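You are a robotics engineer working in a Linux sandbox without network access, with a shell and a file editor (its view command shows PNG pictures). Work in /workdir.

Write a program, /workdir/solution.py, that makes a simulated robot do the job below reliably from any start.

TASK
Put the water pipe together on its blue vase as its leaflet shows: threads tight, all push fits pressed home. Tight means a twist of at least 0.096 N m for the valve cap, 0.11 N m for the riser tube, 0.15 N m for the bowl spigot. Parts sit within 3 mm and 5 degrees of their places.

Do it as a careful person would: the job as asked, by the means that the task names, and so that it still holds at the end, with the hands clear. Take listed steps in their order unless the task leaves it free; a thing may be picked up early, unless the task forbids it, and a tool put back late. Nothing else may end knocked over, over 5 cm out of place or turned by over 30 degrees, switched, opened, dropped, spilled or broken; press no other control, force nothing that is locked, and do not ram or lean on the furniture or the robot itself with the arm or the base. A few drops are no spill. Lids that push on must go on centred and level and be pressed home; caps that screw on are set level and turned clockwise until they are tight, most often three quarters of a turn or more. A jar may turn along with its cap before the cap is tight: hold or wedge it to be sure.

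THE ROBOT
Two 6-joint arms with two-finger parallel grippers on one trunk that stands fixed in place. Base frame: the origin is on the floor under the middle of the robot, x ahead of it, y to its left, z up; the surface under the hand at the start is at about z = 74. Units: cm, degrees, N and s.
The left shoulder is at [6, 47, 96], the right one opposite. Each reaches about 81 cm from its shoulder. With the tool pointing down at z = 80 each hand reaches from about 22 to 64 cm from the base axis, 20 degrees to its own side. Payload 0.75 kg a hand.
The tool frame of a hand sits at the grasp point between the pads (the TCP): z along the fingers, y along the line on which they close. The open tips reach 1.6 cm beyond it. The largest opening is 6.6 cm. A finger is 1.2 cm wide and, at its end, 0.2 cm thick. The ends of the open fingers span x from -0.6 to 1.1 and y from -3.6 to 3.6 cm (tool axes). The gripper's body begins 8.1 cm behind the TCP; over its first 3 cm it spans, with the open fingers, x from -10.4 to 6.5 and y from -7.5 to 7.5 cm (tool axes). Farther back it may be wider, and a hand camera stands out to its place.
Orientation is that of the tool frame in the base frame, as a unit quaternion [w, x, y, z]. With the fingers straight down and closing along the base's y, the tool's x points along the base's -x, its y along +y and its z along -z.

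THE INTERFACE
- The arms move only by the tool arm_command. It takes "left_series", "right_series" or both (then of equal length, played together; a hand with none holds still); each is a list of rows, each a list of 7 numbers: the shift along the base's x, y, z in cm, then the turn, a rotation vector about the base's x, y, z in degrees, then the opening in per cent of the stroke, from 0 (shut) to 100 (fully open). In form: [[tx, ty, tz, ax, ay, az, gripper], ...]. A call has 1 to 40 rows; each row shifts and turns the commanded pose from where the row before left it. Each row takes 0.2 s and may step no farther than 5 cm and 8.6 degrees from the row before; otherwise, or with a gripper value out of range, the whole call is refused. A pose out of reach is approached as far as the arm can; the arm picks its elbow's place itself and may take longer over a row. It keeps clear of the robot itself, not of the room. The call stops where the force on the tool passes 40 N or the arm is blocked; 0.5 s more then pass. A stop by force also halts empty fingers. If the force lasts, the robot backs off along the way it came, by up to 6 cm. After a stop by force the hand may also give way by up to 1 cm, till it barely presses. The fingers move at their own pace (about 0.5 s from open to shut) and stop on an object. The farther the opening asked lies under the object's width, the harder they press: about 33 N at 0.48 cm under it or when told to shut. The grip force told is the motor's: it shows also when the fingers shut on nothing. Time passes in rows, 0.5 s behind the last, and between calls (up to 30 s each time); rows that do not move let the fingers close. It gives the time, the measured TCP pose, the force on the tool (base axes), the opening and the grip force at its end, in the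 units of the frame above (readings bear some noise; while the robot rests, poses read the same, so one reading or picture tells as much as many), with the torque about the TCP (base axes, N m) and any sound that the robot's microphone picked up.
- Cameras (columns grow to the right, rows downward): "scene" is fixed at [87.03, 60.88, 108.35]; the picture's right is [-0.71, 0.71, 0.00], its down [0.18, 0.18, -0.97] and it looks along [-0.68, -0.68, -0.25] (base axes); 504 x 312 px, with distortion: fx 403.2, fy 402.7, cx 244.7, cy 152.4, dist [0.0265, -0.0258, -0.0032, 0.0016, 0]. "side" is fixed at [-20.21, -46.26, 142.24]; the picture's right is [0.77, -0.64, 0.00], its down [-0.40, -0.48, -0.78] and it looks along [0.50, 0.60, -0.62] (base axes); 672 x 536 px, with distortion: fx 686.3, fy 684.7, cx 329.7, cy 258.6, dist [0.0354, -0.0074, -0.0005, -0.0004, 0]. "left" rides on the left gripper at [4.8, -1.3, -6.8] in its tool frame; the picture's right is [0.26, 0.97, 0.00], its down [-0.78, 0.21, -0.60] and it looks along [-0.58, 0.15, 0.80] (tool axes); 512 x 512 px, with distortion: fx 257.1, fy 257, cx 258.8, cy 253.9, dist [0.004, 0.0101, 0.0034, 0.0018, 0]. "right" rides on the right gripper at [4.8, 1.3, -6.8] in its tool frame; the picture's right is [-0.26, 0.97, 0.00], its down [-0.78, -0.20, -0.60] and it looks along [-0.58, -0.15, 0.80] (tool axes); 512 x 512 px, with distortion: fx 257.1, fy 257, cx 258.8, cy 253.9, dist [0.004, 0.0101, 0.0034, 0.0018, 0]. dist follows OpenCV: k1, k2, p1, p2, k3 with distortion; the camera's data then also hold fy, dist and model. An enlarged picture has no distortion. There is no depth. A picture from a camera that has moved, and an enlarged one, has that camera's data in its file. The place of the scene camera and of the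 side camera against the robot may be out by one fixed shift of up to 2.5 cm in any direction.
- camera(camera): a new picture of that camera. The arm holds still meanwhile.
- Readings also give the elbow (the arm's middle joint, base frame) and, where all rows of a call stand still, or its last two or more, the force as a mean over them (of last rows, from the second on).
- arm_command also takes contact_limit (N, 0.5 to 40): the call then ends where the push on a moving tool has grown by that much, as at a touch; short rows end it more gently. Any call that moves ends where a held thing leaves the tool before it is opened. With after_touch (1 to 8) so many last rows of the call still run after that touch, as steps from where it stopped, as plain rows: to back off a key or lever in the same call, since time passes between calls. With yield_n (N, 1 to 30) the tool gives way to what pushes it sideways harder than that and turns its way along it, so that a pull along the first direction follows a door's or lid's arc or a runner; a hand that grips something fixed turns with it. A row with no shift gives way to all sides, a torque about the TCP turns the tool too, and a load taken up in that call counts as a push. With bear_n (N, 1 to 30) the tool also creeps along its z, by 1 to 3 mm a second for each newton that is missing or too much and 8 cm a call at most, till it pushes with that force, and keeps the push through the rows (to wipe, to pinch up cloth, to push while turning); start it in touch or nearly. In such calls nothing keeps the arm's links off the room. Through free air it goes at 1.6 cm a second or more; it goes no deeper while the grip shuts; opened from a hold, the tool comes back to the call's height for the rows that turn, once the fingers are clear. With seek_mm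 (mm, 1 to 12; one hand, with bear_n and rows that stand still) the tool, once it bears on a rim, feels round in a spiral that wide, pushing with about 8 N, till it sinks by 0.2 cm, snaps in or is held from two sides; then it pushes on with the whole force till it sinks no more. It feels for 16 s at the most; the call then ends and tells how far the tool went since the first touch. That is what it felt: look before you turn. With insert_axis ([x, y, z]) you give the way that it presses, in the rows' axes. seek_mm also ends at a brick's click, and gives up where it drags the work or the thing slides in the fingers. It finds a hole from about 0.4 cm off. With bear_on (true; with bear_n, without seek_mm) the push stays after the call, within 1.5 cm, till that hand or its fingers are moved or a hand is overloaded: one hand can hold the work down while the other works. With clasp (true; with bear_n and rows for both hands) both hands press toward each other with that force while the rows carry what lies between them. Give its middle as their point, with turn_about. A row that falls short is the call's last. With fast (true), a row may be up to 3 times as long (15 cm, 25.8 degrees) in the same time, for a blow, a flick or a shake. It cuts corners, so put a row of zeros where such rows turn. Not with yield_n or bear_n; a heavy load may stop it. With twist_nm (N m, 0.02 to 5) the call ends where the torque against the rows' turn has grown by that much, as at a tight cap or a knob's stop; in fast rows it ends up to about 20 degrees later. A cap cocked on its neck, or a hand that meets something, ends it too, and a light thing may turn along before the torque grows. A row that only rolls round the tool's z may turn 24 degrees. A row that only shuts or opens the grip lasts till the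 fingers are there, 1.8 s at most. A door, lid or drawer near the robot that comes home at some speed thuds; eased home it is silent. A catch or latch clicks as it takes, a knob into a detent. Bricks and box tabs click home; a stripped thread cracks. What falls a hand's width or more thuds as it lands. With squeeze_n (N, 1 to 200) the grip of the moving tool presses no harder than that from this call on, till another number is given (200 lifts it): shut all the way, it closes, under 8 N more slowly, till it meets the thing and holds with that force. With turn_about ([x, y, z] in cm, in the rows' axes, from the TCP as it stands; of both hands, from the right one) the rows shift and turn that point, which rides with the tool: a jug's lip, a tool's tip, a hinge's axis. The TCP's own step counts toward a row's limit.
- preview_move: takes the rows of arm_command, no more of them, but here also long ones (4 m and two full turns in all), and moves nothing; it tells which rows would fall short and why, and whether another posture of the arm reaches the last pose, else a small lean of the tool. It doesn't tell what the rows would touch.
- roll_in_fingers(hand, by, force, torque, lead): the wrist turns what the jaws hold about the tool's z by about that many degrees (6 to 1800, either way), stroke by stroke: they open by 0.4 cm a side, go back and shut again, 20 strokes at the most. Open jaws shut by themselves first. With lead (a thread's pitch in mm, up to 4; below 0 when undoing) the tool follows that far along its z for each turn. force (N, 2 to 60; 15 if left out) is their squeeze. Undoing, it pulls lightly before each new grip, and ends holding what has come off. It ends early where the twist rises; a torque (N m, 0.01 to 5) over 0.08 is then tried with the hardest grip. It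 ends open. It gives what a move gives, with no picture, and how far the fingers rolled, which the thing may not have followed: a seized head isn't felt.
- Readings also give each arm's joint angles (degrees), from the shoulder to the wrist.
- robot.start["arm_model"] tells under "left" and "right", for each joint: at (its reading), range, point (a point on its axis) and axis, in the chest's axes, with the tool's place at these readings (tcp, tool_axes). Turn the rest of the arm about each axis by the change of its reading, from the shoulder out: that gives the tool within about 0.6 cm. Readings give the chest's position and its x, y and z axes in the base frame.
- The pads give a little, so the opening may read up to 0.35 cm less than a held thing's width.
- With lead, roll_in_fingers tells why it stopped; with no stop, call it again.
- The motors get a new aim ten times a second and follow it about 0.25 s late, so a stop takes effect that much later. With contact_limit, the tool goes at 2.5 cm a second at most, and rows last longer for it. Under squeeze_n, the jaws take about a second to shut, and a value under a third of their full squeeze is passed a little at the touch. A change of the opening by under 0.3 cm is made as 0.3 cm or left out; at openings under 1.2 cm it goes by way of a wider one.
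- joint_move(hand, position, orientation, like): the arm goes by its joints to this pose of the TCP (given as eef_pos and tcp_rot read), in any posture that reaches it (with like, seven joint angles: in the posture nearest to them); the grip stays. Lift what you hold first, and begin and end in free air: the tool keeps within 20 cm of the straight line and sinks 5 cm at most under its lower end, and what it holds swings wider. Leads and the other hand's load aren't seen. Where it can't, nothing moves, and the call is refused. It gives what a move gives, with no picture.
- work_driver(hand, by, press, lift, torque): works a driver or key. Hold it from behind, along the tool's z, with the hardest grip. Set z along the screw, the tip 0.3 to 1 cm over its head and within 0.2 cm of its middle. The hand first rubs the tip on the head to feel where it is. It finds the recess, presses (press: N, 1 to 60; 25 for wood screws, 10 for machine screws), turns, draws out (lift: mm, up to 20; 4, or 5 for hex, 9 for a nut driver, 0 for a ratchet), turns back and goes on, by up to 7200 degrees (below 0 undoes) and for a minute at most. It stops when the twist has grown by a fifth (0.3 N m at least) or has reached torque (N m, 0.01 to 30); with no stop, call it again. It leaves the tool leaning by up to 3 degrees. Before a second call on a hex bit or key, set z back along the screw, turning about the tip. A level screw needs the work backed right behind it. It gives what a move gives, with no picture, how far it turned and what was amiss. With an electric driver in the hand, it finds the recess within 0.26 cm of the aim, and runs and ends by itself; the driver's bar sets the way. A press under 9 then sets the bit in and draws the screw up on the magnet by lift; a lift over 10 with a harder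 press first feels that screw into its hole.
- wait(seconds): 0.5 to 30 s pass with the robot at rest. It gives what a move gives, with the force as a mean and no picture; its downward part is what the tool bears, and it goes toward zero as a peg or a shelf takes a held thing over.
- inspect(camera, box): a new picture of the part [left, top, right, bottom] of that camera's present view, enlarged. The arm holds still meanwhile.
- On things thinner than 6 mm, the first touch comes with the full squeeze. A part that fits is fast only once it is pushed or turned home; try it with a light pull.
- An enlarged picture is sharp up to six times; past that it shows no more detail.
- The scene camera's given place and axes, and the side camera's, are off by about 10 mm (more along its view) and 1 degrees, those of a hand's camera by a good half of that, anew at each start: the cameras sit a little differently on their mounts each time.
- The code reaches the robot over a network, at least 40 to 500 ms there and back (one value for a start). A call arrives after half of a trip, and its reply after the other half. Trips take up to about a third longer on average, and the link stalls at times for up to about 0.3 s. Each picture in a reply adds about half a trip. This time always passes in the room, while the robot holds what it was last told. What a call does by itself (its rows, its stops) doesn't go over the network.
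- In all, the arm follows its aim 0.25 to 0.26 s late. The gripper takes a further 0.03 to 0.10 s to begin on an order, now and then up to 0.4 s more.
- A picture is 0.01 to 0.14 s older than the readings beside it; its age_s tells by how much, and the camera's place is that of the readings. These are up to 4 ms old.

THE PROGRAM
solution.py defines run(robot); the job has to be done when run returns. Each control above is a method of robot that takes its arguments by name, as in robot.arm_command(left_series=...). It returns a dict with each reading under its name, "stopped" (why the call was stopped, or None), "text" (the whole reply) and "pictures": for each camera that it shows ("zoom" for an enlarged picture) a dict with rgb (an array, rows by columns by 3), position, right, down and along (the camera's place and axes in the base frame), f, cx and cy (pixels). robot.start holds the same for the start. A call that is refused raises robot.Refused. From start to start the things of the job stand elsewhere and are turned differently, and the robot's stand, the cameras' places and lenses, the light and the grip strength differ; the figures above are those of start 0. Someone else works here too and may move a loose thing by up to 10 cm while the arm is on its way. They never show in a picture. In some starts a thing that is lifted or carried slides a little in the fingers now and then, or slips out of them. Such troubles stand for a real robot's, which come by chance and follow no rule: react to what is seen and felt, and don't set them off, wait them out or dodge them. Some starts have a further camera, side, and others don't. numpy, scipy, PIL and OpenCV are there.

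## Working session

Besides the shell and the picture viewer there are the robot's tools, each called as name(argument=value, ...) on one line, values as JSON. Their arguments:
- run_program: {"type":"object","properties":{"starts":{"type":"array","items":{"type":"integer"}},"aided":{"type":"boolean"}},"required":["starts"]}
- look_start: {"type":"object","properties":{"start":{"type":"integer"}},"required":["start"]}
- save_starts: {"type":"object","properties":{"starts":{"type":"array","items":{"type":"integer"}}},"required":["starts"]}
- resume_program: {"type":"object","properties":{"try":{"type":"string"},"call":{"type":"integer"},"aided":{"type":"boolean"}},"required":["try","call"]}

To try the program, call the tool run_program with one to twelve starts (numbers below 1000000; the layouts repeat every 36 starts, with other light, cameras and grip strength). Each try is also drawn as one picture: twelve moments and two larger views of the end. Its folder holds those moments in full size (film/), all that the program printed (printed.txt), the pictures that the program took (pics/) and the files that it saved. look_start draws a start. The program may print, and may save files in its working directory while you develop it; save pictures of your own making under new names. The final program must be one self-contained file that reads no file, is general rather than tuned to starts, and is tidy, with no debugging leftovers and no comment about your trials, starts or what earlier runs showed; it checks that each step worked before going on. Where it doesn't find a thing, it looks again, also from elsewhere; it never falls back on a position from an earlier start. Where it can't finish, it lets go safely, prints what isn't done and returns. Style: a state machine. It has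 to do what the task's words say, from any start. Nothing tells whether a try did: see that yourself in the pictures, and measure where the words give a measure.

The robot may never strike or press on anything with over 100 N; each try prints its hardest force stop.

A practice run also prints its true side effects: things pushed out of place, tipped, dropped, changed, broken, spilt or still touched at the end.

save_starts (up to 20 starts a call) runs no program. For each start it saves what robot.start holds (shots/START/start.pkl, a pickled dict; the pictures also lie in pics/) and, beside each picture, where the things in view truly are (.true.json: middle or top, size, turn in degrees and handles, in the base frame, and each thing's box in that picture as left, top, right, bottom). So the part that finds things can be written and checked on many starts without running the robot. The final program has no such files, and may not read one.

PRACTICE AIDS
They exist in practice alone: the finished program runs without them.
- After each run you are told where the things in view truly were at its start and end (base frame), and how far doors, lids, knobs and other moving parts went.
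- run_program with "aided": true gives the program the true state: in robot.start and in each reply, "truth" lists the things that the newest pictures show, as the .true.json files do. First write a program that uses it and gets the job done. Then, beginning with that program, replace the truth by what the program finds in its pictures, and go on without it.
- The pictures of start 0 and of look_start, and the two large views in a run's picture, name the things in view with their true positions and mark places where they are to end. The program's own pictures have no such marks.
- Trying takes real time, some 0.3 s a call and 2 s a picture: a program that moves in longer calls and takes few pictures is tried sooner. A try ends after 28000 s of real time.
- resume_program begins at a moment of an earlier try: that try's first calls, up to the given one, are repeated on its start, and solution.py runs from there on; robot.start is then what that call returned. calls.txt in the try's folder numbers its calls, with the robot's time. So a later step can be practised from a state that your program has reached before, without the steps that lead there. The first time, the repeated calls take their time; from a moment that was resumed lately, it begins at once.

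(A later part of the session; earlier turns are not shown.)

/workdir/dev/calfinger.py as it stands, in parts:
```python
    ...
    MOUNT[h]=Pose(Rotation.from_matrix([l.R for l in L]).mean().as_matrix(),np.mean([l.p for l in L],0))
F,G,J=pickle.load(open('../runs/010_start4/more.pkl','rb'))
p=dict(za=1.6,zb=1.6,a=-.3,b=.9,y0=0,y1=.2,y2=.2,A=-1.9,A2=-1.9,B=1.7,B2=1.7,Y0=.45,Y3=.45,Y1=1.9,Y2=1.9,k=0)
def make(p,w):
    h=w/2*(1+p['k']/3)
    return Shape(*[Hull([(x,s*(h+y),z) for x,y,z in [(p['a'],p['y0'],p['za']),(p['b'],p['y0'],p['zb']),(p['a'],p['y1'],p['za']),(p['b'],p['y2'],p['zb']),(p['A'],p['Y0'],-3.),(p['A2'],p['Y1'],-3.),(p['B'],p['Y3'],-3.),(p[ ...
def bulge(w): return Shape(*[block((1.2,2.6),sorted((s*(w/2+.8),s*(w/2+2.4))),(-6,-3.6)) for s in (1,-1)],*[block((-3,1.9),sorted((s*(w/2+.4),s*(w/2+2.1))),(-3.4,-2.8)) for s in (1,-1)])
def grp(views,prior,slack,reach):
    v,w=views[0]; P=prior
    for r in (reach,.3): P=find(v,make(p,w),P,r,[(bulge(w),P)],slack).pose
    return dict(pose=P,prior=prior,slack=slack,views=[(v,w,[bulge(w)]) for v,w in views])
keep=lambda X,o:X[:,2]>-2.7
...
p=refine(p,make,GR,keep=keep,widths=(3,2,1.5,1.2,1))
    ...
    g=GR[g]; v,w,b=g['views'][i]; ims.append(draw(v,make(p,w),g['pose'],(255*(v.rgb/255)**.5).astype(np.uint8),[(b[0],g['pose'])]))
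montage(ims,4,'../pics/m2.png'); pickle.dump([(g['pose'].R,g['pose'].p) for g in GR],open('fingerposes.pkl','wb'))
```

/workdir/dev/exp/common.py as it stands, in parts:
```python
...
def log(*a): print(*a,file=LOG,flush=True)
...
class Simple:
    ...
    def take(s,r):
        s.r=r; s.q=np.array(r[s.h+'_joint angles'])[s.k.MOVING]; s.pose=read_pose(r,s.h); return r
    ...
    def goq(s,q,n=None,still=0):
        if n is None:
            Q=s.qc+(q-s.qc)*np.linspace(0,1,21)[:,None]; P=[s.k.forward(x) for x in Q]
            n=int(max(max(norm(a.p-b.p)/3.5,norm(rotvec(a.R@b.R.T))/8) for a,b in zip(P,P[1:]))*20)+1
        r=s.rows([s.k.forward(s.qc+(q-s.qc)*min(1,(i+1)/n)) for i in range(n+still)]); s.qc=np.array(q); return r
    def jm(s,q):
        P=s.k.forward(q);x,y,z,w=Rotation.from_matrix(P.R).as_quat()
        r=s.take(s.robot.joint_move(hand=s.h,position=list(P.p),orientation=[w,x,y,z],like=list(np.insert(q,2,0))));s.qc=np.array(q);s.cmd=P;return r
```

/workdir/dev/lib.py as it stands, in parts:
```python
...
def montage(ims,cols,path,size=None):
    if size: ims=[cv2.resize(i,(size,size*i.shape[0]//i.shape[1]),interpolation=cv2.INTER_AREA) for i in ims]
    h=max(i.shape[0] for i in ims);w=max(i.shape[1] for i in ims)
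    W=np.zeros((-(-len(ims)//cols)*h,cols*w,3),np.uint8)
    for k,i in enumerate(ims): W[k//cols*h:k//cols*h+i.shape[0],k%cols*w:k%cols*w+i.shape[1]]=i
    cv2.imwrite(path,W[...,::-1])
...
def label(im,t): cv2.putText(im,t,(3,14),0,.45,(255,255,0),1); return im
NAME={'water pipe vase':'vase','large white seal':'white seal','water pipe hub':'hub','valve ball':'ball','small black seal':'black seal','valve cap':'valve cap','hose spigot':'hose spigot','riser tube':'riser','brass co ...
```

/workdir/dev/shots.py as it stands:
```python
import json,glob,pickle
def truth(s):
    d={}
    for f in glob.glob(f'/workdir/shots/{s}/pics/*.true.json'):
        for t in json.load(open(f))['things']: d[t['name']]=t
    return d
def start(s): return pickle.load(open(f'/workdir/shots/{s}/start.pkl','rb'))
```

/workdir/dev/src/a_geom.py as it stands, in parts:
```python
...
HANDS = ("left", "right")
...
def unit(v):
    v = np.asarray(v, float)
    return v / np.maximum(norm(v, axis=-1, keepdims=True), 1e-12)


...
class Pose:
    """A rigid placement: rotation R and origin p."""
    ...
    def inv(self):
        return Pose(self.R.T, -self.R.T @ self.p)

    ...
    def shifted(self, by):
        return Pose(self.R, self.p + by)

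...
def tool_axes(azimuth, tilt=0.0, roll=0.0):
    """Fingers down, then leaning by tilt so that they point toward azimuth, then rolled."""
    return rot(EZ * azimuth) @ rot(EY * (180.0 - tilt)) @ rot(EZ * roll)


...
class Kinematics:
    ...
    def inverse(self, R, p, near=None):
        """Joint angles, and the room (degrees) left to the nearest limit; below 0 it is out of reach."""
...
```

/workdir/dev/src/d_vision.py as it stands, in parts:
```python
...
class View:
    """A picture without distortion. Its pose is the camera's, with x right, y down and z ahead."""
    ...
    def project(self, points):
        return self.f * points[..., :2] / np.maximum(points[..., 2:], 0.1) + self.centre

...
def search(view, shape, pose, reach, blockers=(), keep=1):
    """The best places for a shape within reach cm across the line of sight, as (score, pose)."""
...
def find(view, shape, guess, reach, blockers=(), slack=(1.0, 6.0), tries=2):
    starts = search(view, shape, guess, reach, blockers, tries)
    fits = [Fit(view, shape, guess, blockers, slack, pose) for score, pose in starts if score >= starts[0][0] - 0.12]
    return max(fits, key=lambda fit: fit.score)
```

View /workdir/pics/m2.png

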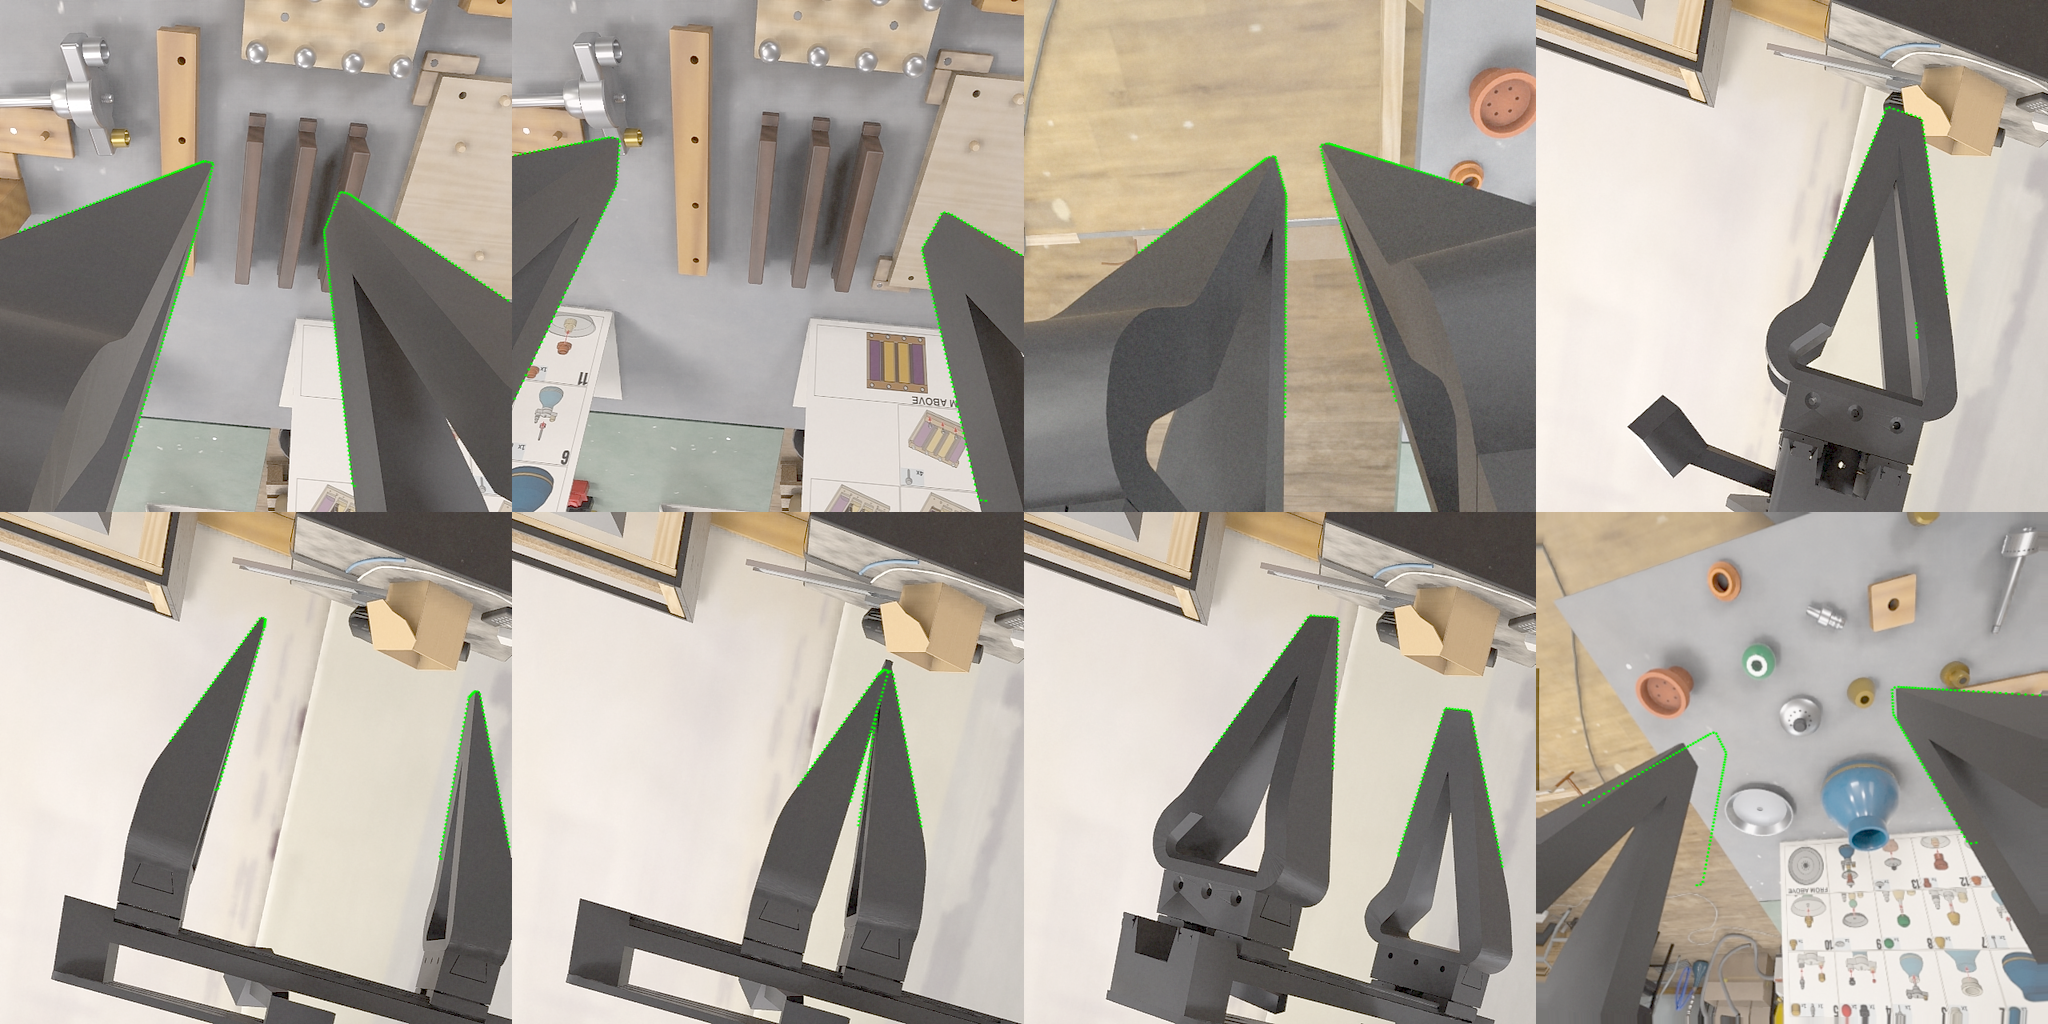

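```bash
cd /workdir/dev; python3 - <<'E'
s=open('calfinger.py').read()
s=s.replace("p=dict(za=1.6,zb=1.6,a=-.3,b=.9,y0=0,y1=.2,y2=.2,A=-1.9,A2=-1.9,B=1.7,B2=1.7,Y0=.45,Y3=.45,Y1=1.9,Y2=1.9,k=0)","p=dict(za=1.6,zb=1.6,a=-.24,b=.76,y0=0,y1=.14,y2=.16,A=-1.9,A2=-1.95,B=1.7,B2=1.65,Y0=.46,Y3=.51,Y1=2.2,Y2=2.25)").replace("h=w/2*(1+p['k']/3)","h=w/2")
s=s.replace("    for r in (reach,.3): P=find(v,make(p,w),P,r,[(bulge(w),P)],slack).pose\n","""    sh,b=make(p,w),bulge(w)
    c=sorted((search(v,sh,Q,reach,[(b,Q)])[0] for Q in [P.shifted(unit(P.p)*d) for d in np.arange(-1.2,1.21,.2)]),key=lambda x:-x[0])[:3]
    f=max((Fit(v,sh,Q,[(b,Q)],slack) for _,Q in c),key=lambda f:f.score); f=Fit(v,sh,f.pose,[(b,f.pose)],slack); P=f.pose; SC.append(f.score)
""").replace("def grp(","SC=[]\ndef grp(").replace("ims=[]","print(np.sort(SC)[:20]);ims=[]")
open('calfinger.py','w').write(s)
E
time python3 calfinger.py
```

```text
8 inlier 0.968347
6 inlier 0.9739158
4 inlier 0.9765598
3 inlier 0.9789427
2 inlier 0.9803289
1.5 inlier 0.98185205
za=1.787?, zb=1.808?, a=-0.270?, b=0.723?, y0=-0.004, y1=0.135, y2=0.170, A=-1.991?, A2=-2.007?, B=1.577?, B2=1.656?, Y0=0.472, Y3=0.512, Y1=2.295?, Y2=2.307?
8 inlier 0.96801555
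6 inlier 0.9788348
4 inlier 0.9890277
3 inlier 0.99000555
2 inlier 0.9907877
1.5 inlier 0.99176615
za=1.891?, zb=1.908?, a=-0.300?, b=0.691?, y0=-0.006, y1=0.139, y2=0.167, A=-2.080?, A2=-2.174?, B=1.675?, B2=1.633?, Y0=0.486, Y3=0.537, Y1=2.315?, Y2=2.362?
3 inlier 0.98087007
2 inlier 0.982952
1.5 inlier 0.9863913
1.2 inlier 0.98752046
1 inlier 0.98759323
za=1.667, zb=1.675, a=-0.161, b=0.823, y0=-0.005, y1=0.136, y2=0.178, A=-1.844, A2=-1.968?, B=1.741?, B2=1.746, Y0=0.458, Y3=0.507, Y1=2.220?, Y2=2.241
[-0.04  0.04 -0.06 -0.11  0.02  0.04] [ 0.01  0.05  0.1  -0.03 -0.01  0.12] [0.42 0.36 0.52 0.24 0.22 0.4 ] [1.12 0.91 1.3  0.75 0.7  1.59]
[0.3  0.44 0.46 0.48 0.61 0.69 0.73 0.73 0.74 0.76 0.78 0.78 0.79 0.79 0.79 0.8  0.8  0.8  0.8  0.8 ]
real	0m20.505s
user	0m19.558s
sys	0m1.621s
```

```bash
cd /workdir/dev; python3 - <<'E'
from lib import *
F,G,J=pickle.load(open('../runs/010_start4/more.pkl','rb'))
PP=[Pose(*x) for x in pickle.load(open('fingerposes.pkl','rb'))]
ims=[]
for i,ax in ((0,0),(5,0),(3,1)):
    v=View.of(G[i][2]); P=PP[2+i]; im=cv2.resize((255*(v.rgb/255)**.5).astype(np.uint8),None,fx=1.5,fy=1.5)[::-1,::-1].copy()
    def px(a,z):
        X=np.zeros(3);X[ax]=a;X[2]=z; return tuple(int(t) for t in 767-v.project(P@X)*1.5)
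    for a in range(-12,13,2): cv2.line(im,px(a,2),px(a,-26),(0,200,0),1); cv2.putText(im,str(a),px(a,3),0,.45,(255,0,0),1)
    for z in range(-26,3,2): cv2.line(im,px(-12,z),px(12,z),(0,200,0),1); cv2.putText(im,str(z),px(0,z),0,.45,(255,255,0),1)
    ims.append(im); print(P.inv.p)
montage(ims,3,'../pics/m2.png')
E
```

```text
[ 0.77 38.8  -6.62]
[ -3.49 -41.48  -7.03]
[-37.28   4.54  -6.55]
```

View /workdir/pics/m2.png

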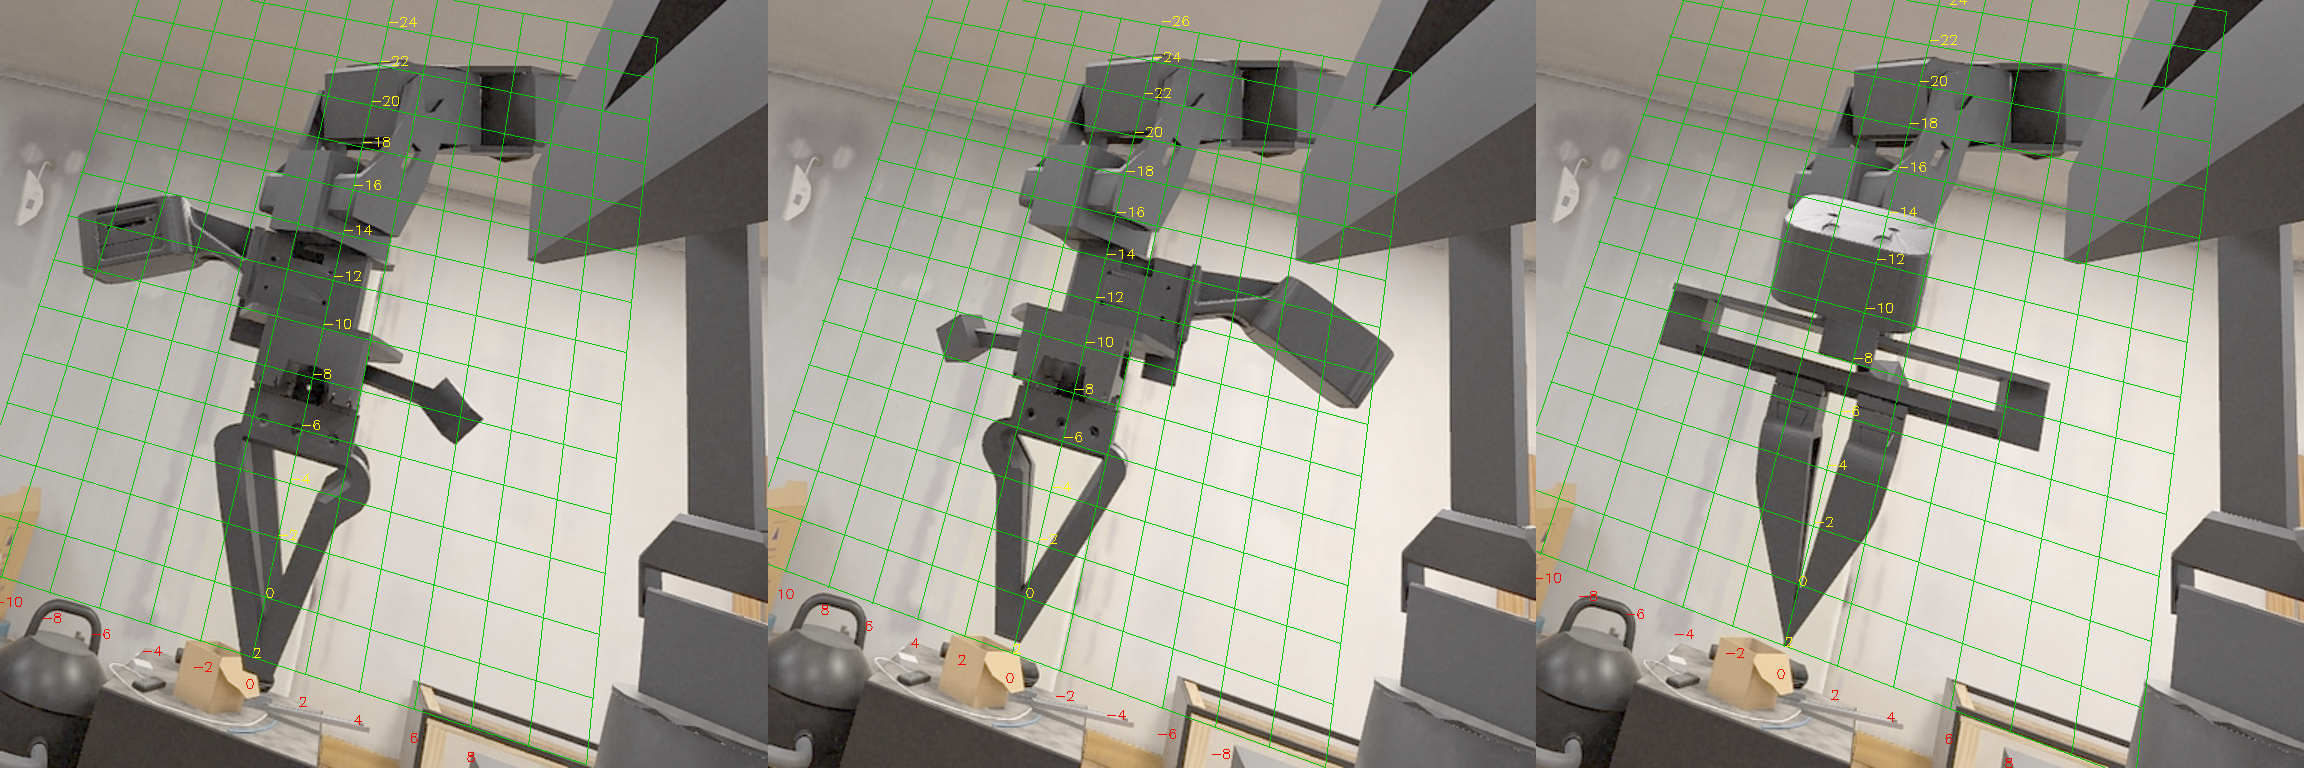

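```bash
cd /workdir/dev
python3 - <<'E'
from lib import *
import shots
ims=[]
for s in range(36):
    t=shots.truth(s); b=np.array(t['valve ball']['centre']); l=t['water pipe leaflet']
    P=np.array([v['centre'] for k,v in t.items() if k in NAME])-b
    print(s,b[:2],(l['centre']-b)[:2],l['yaw'],len(P),P.min(0)[:2],P.max(0)[:2],[(k,(v['centre']-b)[:2].round(1).tolist()) for k,v in t.items() if k not in NAME and 'pipe leaf' not in k and 'dome' not in k])
    st=shots.start(s)
    if 'side' in st['pictures'] and len(ims)<12:
        v=View.of(st['pictures']['side']); X,Y=np.meshgrid(np.arange(35,-30,-.2),np.arange(35,-65,-.2),indexing='ij'); W=np.stack([X+b[0],Y+b[1],X*0+74],-1)
        ims.append(label(cv2.remap(v.rgb,*np.moveaxis(v.project(v.pose.inv@W).astype('f4'),-1,0),1),str(s)))
montage(ims,4,'../pics/m2.png')
E
```

```text
0 [38.5 20.5] [ 29.5 -18. ] -93.0 15 [-15.9 -46.5] [15.4  9.6] []Traceback (most recent call last):
  File "<stdin>", line 5, in <module>
KeyError: 'water pipe leaflet'
```

View /workdir/pics/m2.png

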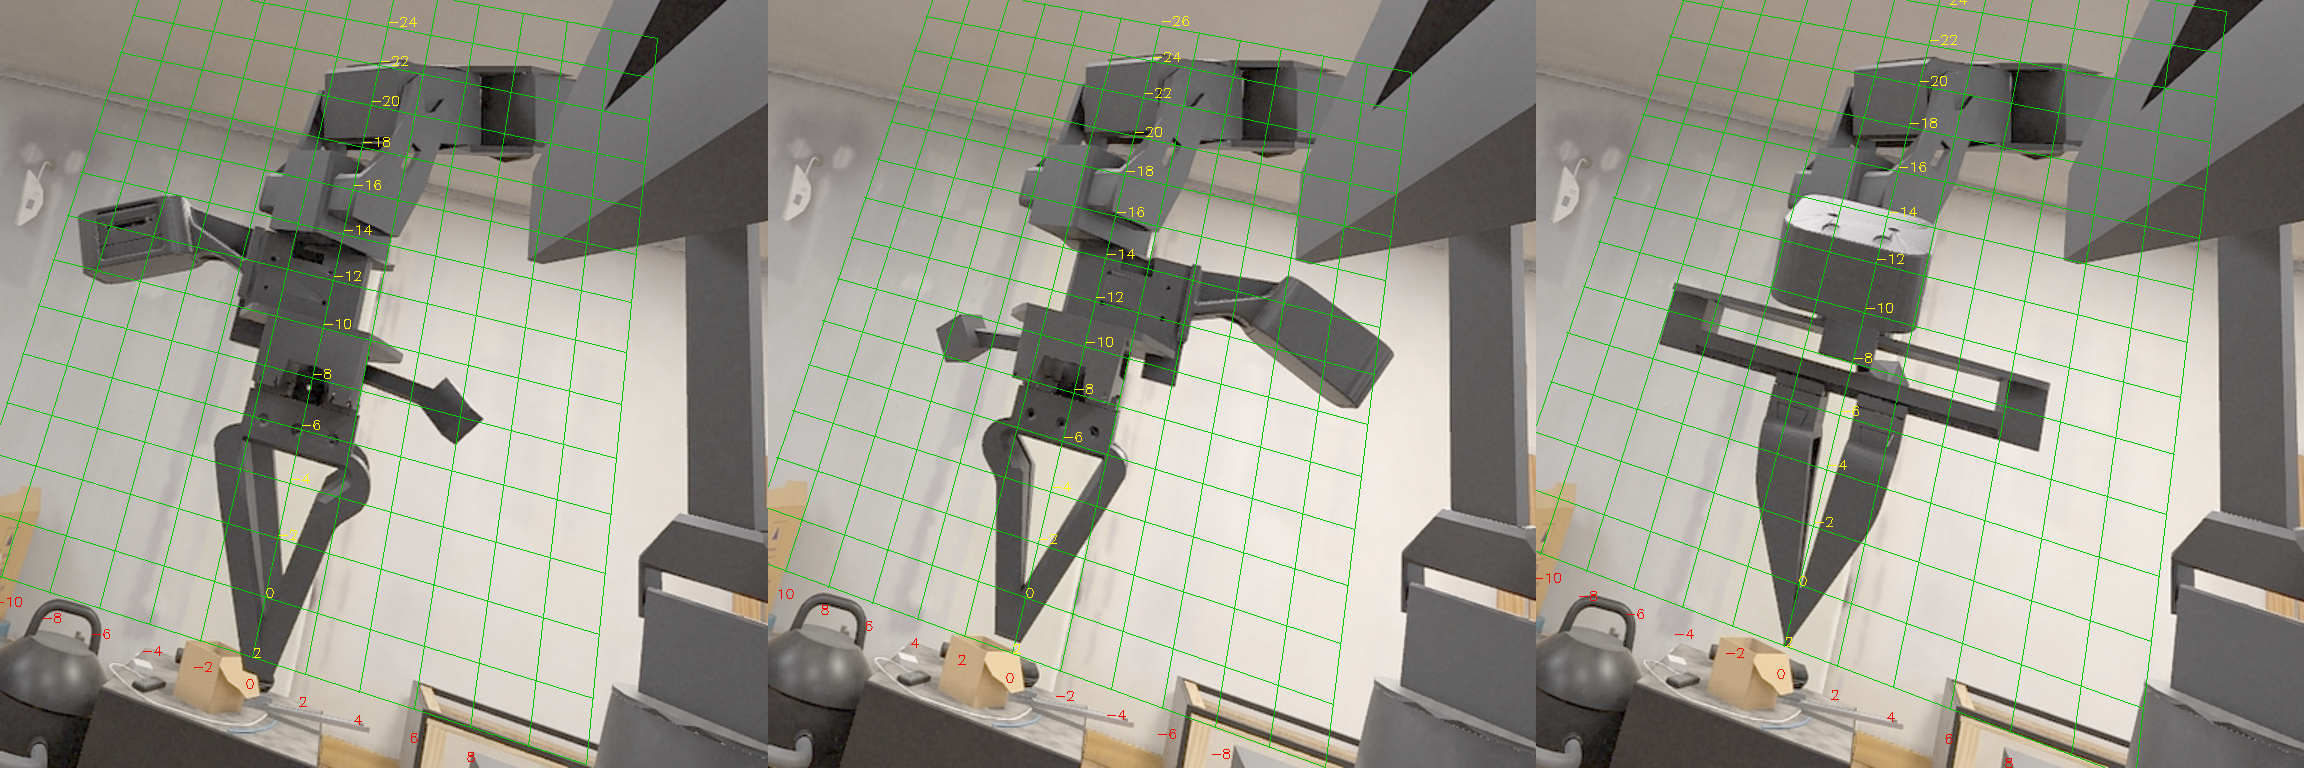

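```bash
cd /workdir/dev; python3 - <<'E'
from lib import *
import shots
ims=[]
for s in range(36):
    t=shots.truth(s); b=np.array(t['valve ball']['centre']); l=t.get('water pipe leaflet',dict(centre=b,yaw=0))
    P=np.array([v['centre'] for k,v in t.items() if k in NAME])-b
    print(s,b[:2],(l['centre']-b)[:2],l['yaw'],len(P),P.min(0)[:2],P.max(0)[:2],[(k,(v['centre']-b)[:2].round(1).tolist()) for k,v in t.items() if k not in NAME and 'pipe leaf' not in k and 'dome' not in k])
    st=shots.start(s)
    if 'side' in st['pictures'] and len(ims)<9:
        v=View.of(st['pictures']['side']); X,Y=np.meshgrid(np.arange(35,-30,-.2),np.arange(35,-65,-.2),indexing='ij'); W=np.stack([X+b[0],Y+b[1],X*0+74],-1)
        ims.append(label(cv2.remap(v.rgb,*np.moveaxis(v.project(v.pose.inv@W).astype('f4'),-1,0),1),str(s)))
montage(ims,3,'../pics/m2.png')
E
```

```text
0 [38.5 20.5] [ 29.5 -18. ] -93.0 15 [-15.9 -46.5] [15.4  9.6] []
1 [48.5 15.5] [0. 0.] 0 15 [-20.1 -40.2] [13.3 13.6] []
2 [43.5 35.5] [0. 0.] 0 15 [-18.  -40.1] [13.5  1.8] []
3 [48.5  0.5] [0. 0.] 0 15 [-16.9 -42.1] [17.8 11.1] []
4 [43.5 15.5] [0. 0.] 0 15 [-15.7 -45. ] [18.3  8.1] [('oak cap rail', [2.0, 19.4])]
5 [43.5 15.5] [0. 0.] 0 15 [-12.8 -42. ] [14.4 12.3] []
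6 [38.5  5.5] [0. 0.] 0 15 [-15.9 -45.6] [18.9 13.5] [('oak cap rail', [2.0, 19.4])]
7 [38.5 20.5] [0. 0.] 0 15 [-16.9 -44. ] [17.3 12.8] []
8 [43.5  5.5] [0. 0.] 0 15 [-16.7 -43.9] [13.7 17.8] [('oak cap rail', [2.0, 19.4])]
9 [48.5  5.5] [0. 0.] 0 15 [-18.5 -42. ] [11.2 14.2] []
10 [53.5 20.5] [0. 0.] 0 15 [-19.7 -45.5] [14.6 12.1] []
11 [43.5 15.5] [0. 0.] 0 15 [-16.8 -48.2] [17.9  9.6] []
12 [43.5 15.5] [0. 0.] 0 15 [-14.4 -41.2] [21.4 10.6] [('oak cap rail', [2.0, 19.4])]
13 [38.5  5.5] [0. 0.] 0 15 [-16.7 -45.2] [12.8 13. ] [('oak cap rail', [2.0, 19.4])]
14 [38.5 15.5] [0. 0.] 0 15 [-17.1 -42.8] [17.7 13.5] [('oak cap rail', [2.0, 19.4])]
15 [43.5 15.5] [0. 0.] 0 15 [-18.6 -43.1] [14.7  9.5] []
16 [43.5 15.5] [0. 0.] 0 15 [-16.7 -41.4] [17.5 14.8] []
17 [43.5 15.5] [0. 0.] 0 15 [-17. -47.] [17.7 13.5] []
18 [43.5 15.5] [0. 0.] 0 15 [-17.9 -41. ] [18.2 12. ] []
19 [48.5 15.5] [0. 0.] 0 15 [-17.3 -44.1] [17.2 13. ] [('oak cap rail', [2.0, 19.4])]
20 [43.5 10.5] [0. 0.] 0 15 [-15. -44.] [14.6 13.2] []
21 [43.5  5.5] [0. 0.] 0 15 [-17.5 -48.1] [14.1 11.2] []
22 [43.5 25.5] [0. 0.] 0 15 [-18.  -41.9] [19.7 10.6] [('oak cap rail', [2.0, 19.4])]
23 [43.5 15.5] [0. 0.] 0 15 [-18.2 -42.3] [15.8  7.3] []
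24 [43.5  5.5] [0. 0.] 0 15 [-17.3 -41.6] [17.2 19.1] []
25 [43.5 15.5] [0. 0.] 0 15 [-17.9 -48.7] [11.9 12.2] []
26 [43.5 20.5] [0. 0.] 0 15 [-18.7 -43.1] [16.3  8.1] [('oak cap rail', [2.0, 19.4])]
27 [48.5 10.5] [0. 0.] 0 15 [-19.3 -40.8] [19.8 12.4] []
28 [38.5 25.5] [0. 0.] 0 15 [-13.2 -45.6] [18.6  3.7] []
29 [53.5 20.5] [0. 0.] 0 15 [-18.  -43.7] [19.2 13.5] []
30 [43.5 20.5] [0. 0.] 0 15 [-17.2 -43.3] [16.  11.4] []
31 [38.5 20.5] [0. 0.] 0 15 [-15.8 -45.3] [15.5 10.1] [('oak cap rail', [2.0, 19.4])]
32 [38.5 20.5] [0. 0.] 0 15 [-15.1 -44.2] [16.8 14.8] [('oak cap rail', [2.0, 19.4])]
33 [43.5 15.5] [0. 0.] 0 15 [-17.7 -44.5] [18.  12.3] []
34 [43.5  5.5] [0. 0.] 0 15 [-18.6 -41.8] [18.1 10.7] []
35 [43.5 15.5] [0. 0.] 0 15 [-17.9 -39.2] [17.  11.7] []
```

View /workdir/pics/m2.png

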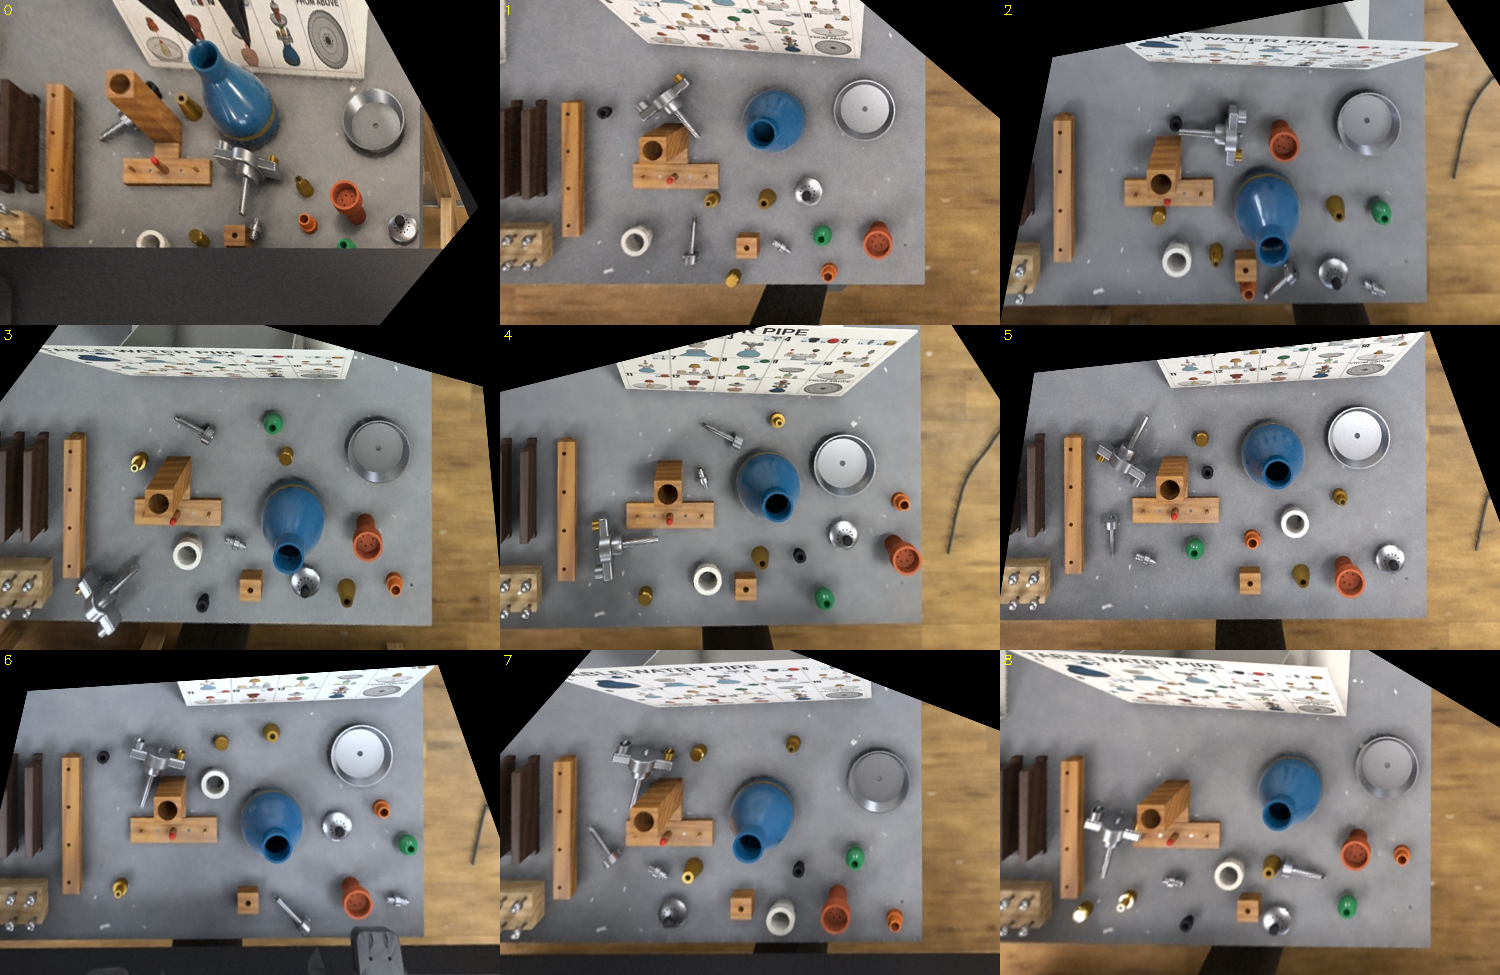

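```bash
cd /workdir/dev
python3 - <<'E'
from lib import *
F,G,J=pickle.load(open('../runs/010_start4/more.pkl','rb'))
for i in list(range(10,41)):
    print(J[i][4],'dcmd',J[i][0]-J[i-1][0],'dq',J[i][1]-J[i-1][1],'lag',J[i][0]-J[i][1],J[i][3])
print({k:v for k,v in F[0][3].items() if k!='rgb'})
E
grep -n "" ../runs/010_start4/log.txt | head -30 | cut -c1-200
```

```text
2 dcmd [ 1.03  0.21 -0.5  -0.84  0.53  0.62] dq [ 0.4  0.1 -0.1 -0.8  0.1  0.2] lag [ 0.36 -1.05 -0.99 -0.23  0.13  0.19] [-2.3, -3.3, -2.3]
3 dcmd [-0.77 -1.07  0.24  0.33 -2.94  2.59] dq [-0.1 -0.3 -0.1  0.1 -2.7  2.3] lag [-0.31 -1.82 -0.64  0.   -0.11  0.48] [3.1, 3.6, -1.1]
6 dcmd [ 0.44  0.7  -0.87 -0.22  4.95 -2.3 ] dq [ 0.   0.  -0.4  0.   4.7 -1.6] lag [ 0.13 -1.12 -1.11 -0.22  0.14 -0.22] [-3.0, -3.4, -2.2]
2 dcmd [-1.79  1.24  1.47  1.14 -2.57 -0.57] dq [-1.3  0.4  0.5  0.9 -2.4 -0.4] lag [-0.36 -0.28 -0.14  0.02 -0.04 -0.39] [-0.1, 1.3, 1.8]
3 dcmd [ 1.56 -1.11 -1.93 -1.54  0.14 -1.44] dq [ 0.9  0.  -1.4 -1.4  0.4 -1.4] lag [ 0.3  -1.39 -0.67 -0.12 -0.3  -0.43] [-2.6, -2.7, -2.7]
6 dcmd [-0.35 -0.11  2.16  1.17 -0.31  1.31] dq [ 0.   0.   1.3  1.  -0.4  0.6] lag [-0.06 -1.5   0.19  0.05 -0.21  0.28] [4.3, 3.2, -0.1]
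2 dcmd [ 0.57  1.27 -1.82 -1.71 -0.45 -2.03] dq [ 0.1  0.3 -0.7 -1.4 -0.4 -1.3] lag [ 0.42 -0.53 -0.93 -0.26 -0.26 -0.45] [-4.9, -5.3, -1.5]
3 dcmd [-1.23 -0.11  2.07  3.1   0.82  2.49] dq [-0.5  0.1  1.2  2.8  0.5  1.6] lag [-0.31 -0.74 -0.06  0.04  0.06  0.44] [1.8, 2.3, 1.3]
6 dcmd [ 0.2  -1.37 -0.7  -0.63  0.37 -2.2 ] dq [ 0.  -0.2  0.  -0.5  0.4 -1.3] lag [-0.12 -1.91 -0.76 -0.09  0.03 -0.47] [1.4, 1.9, -2.8]
2 dcmd [ 1.1   0.53 -0.89 -0.78  0.47  2.19] dq [ 0.7 -0.1 -0.2 -0.6  0.3  1.4] lag [ 0.28 -1.28 -1.45 -0.27  0.2   0.32] [-0.3, -1.5, -3.8]
3 dcmd [-1.23  3.38 -0.04  0.32  0.36 -1.01] dq [-0.5  2.4 -0.6  0.   0.8 -0.5] lag [-0.46 -0.3  -0.89  0.05 -0.24 -0.2 ] [-4.8, -5.2, 0.2]
6 dcmd [ 1.07 -3.89  0.48 -0.92 -0.2   0.04] dq [ 0.4 -2.5 -0.3 -0.8 -0.1  0. ] lag [ 0.21 -1.7  -0.11 -0.07 -0.34 -0.15] [7.4, 6.1, 0.4]
2 dcmd [-0.02  0.54 -1.04  1.51 -1.41  0.67] dq [ 0.  -0.1  0.1  1.4 -1.5  0.2] lag [ 0.19 -1.06 -1.25  0.04 -0.25  0.32] [-2.8, -2.6, -2.3]
3 dcmd [-0.18 -0.57  0.73 -1.07 -0.19  0.22] dq [ 0.   0.  -0.1 -0.7  0.   0.2] lag [ 0.01 -1.63 -0.42 -0.33 -0.44  0.34] [0.5, 0.3, -1.8]
6 dcmd [ 0.64 -0.07 -0.49 -0.06  0.77  0.35] dq [ 0.4 -0.1 -0.1 -0.3  0.2  0.5] lag [ 0.25 -1.6  -0.81 -0.09  0.14  0.18] [3.1, 2.7, -1.7]
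2 dcmd [-1.43 -0.81  1.49  0.51  0.67 -0.99] dq [-1.1 -0.6  0.6  0.6  1.  -0.7] lag [-0.09 -1.81  0.08 -0.18 -0.19 -0.11] [5.5, 6.8, 0.1]
3 dcmd [ 1.    2.03 -1.64  0.21 -0.05  0.93] dq [ 0.7  0.7 -0.6  0.1 -0.1  0.6] lag [ 0.22 -0.47 -0.96 -0.07 -0.14  0.23] [-5.2, -6.2, -1.8]
6 dcmd [-0.01 -0.16  0.95 -1.51 -1.42 -0.46] dq [ 0.   0.  -0.1 -1.3 -1.   0.1] lag [ 0.2  -0.64  0.09 -0.28 -0.57 -0.33] [0.4, 1.3, 1.5]
2 dcmd [-0.84  0.17 -0.09  0.8  -0.51  0.35] dq [-0.2  0.   0.   0.4 -0.6 -0.1] lag [-0.44 -0.47  0.    0.12 -0.48  0.12] [-1.5, -0.5, 1.4]
3 dcmd [ 0.09  0.29 -0.79  0.26  0.82 -0.46] dq [0.  0.1 0.1 0.2 0.2 0. ] lag [-0.35 -0.27 -0.89  0.18  0.15 -0.34] [-1.5, -3.1, 1.0]
6 dcmd [ 1.45 -0.33  0.53  0.64 -0.15  0.7 ] dq [ 0.9  0.  -0.1  0.6  0.1  0.3] lag [ 0.2  -0.61 -0.26  0.23 -0.1   0.06] [1.1, 0.3, 2.0]
2 dcmd [-3.66 -1.08  0.06 -1.36 -2.02 -3.35] dq [-3.2  0.   0.1 -1.  -1.4 -2.9] lag [-0.26 -1.69 -0.31 -0.13 -0.72 -0.4 ] [0.6, -0.7, -1.9]
3 dcmd [ 2.59  1.4   0.49 -0.02  0.13  2.45] dq [ 2.4  0.1  0.2 -0.2 -0.5  1.9] lag [-0.07 -0.39 -0.02  0.05 -0.09  0.15] [0.5, -0.6, 2.2]
6 dcmd [-0.81 -1.99  0.22  0.77  2.87  0.02] dq [-0.4 -0.4  0.2  0.9  2.7  0. ] lag [-0.48 -1.98 -0.   -0.07  0.08  0.17] [5.6, 7.0, 0.0]
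2 dcmd [-0.41  0.79 -0.73 -2.73 -1.13 -2.11] dq [-0.5 -0.1 -0.1 -2.5 -0.6 -1.5] lag [-0.39 -1.1  -0.63 -0.3  -0.45 -0.44] [-3.9, -3.0, -1.8]
3 dcmd [-1.71 -0.94 -0.5   3.51  0.06  3.29] dq [-1.7 -0.1 -0.3  3.  -0.1  2.5] lag [-0.41 -1.94 -0.84  0.21 -0.3   0.35] [-1.0, 0.3, -4.4]
6 dcmd [ 5.13  1.42  1.54 -2.08  1.7  -0.71] dq [ 4.6  0.   0.7 -1.5  1.4  0. ] lag [ 0.12 -0.53 -0.   -0.38  0.   -0.36] [0.1, 0.7, 1.7]
2 dcmd [-2.07 -1.87 -1.98  0.03 -1.08  1.55] dq [-1.7 -0.7 -0.7 -0.2 -1.1  1. ] lag [-0.25 -1.7  -1.28 -0.15  0.02  0.19] [0.3, -0.1, -2.2]
3 dcmd [-2.37  1.14  0.94  4.43 -0.46 -2.45] dq [-2.3  0.  -0.1  4.2 -0.2 -2.1] lag [-0.32 -0.56 -0.24  0.08 -0.23 -0.16] [-1.8, -1.1, 1.1]
6 dcmd [ 3.39 -1.12  1.27 -5.93  3.33  0.74] dq [ 2.6  0.   1.  -5.4  3.4  0.5] lag [ 0.47 -1.68  0.03 -0.46 -0.3   0.08] [3.5, 3.9, 0.8]
2 dcmd [-1.76 -0.31 -1.04  2.64 -4.13  1.86] dq [-1.  -0.3  0.   2.3 -3.9  1.7] lag [-0.3  -1.69 -1.01 -0.12 -0.53  0.24] [-0.9, 0.6, -2.7]
{'position': array([ 23.5 ,  42.65, 117.37]), 'right': array([-0.08,  1.  ,  0.01]), 'down': array([0.81, 0.06, 0.59]), 'along': array([ 0.58,  0.05, -0.81]), 'f': 257.1, 'cx': 258.8, 'cy': 253.9, 'fy': 257.0, 'dist': array([0.  , 0.01, 0.  , 0.  , 0.  ]), 'model': 'radial', 'age_s': 0.023}
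1:time: 1.9
2:left_eef_pos: [28.11, 42.99, 110.71]
3:left_tcp_rot: [-0.006, 0.087, 0.996, 0.001]
4:left_force: [2.9, -0.7, 3.3]
5:left_wrist_torque: [-0.04, -0.09, 0.06]
6:left_width: 6.6
7:left_grip_force: 0.1
8:left_joint angles: [10.3, -24.2, 0.0, 104.9, 0.0, 100.1, 0.3]
9:left_elbow: [-0.79, 48.18, 125.81]
10:right_eef_pos: [35.45, -21.9, 100.48]
11:right_tcp_rot: [-0.01, -0.001, 1.0, -0.006]
12:right_force: [-1.7, -1.5, -1.0]
13:right_wrist_torque: [0.01, -0.07, -0.02]
14:right_width: 6.6
15:right_grip_force: 0.1
16:right_joint angles: [40.3, 7.0, 0.0, 91.9, 0.2, 82.6, 40.1]
17:right_elbow: [13.3, -40.8, 125.1]
18:chest position: [-0.0, 0.01, 96.03]
19:chest axes: [[1.0, 0.0001, 0.0], [-0.0001, 1.0, 0.0], [0.0, 0.0, 1.0]]
20:time: 3.5
21:left_eef_pos: [28.05, 42.98, 110.65]
22:left_tcp_rot: [-0.007, 0.087, 0.996, 0.001]
23:left_force: [4.0, -1.6, 2.6]
24:left_wrist_torque: [0.0, -0.04, 0.08]
25:left_width: 6.6
26:left_grip_force: 0.1
27:left_joint angles: [10.3, -24.3, 0.0, 105.0, 0.0, 100.1, 0.2]
28:left_elbow: [-0.79, 48.18, 125.81]
29:right_eef_pos: [28.17, -43.02, 110.63]
30:right_tcp_rot: [-0.006, -0.085, 0.996, -0.001]
```

```bash
cd /workdir; cat > dev/exp/fine.py <<'E'
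def run(robot):
    import os
    log(os.getpid(),os.getcwd(),os.cpu_count())
    t=time.time(); x=np.random.rand(300,300); [cv2.GaussianBlur(x,(0,0),3) for i in range(200)]; log('cv',time.time()-t)
    t=time.time(); sum(i*i for i in range(3000000)); log('py',time.time()-t)
    rng=np.random.default_rng(0)
    A={h:Simple(robot,h) for h in HANDS}
    A['left'].jm(np.array([10,-25,105,0,100,0.]))
    a=A['right']; D=[]
    def rec(tag): D.append((tag,a.qc.copy(),{k:v for k,v in a.r.items() if k not in('pictures','truth')}))
    q0=a.k.inverse(tool_axes(48),np.array([37,-12,93.]))[0]
    a.jm(q0); rec('jm')
    for i in range(10): a.goq(q0,n=2); rec('zero')
    for i in range(3): a.take(robot.wait(seconds=3)); rec('wait')
    for j in range(6):
        for s in (1,-1):
            for i in range(12): a.goq(a.qc+np.eye(6)[j]*s*.15,n=1); rec(f'j{j}')
    for i in range(12): a.goq(q0+rng.normal(size=6)*4,n=8); rec('big')
    for i in range(8): a.goq(q0+rng.normal(size=6)*4,n=25); rec('slow')
    for i in range(15): a.jm(q0+rng.normal(size=6)*1.5); rec('jm')
    pickle.dump(D,open('fine.pkl','wb'))
E
cat dev/src/a_geom.py dev/exp/common.py dev/exp/fine.py > solution.py; python3 -c "
import time,cv2,numpy as np
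t=time.time(); x=np.random.rand(300,300); [cv2.GaussianBlur(x,(0,0),3) for i in range(200)]; print('cv',time.time()-t)
t=time.time(); sum(i*i for i in range(3000000)); print('py',time.time()-t)"; cat runs/010_start4/pics/01?_zoom.json | head -c 600
```

```text
cv 0.2876434326171875
py 0.1315310001373291
{"position": [35.78, 34.59, 96.45], "right": [0.7677, 0.6262, -0.1364], "down": [0.3669, -0.2549, 0.8946], "along": [0.5254, -0.7369, -0.4255], "f": 526.1, "cx": 258.3, "cy": 442.2, "age_s": 0.032}{"position": [37.79, 9.43, 104.01], "right": [-0.6036, 0.7973, -0.0001], "down": [0.5976, 0.4525, 0.6618], "along": [0.5277, 0.3994, -0.7497], "f": 530.3, "cx": 258.3, "cy": 443.7, "age_s": 0.026}
```

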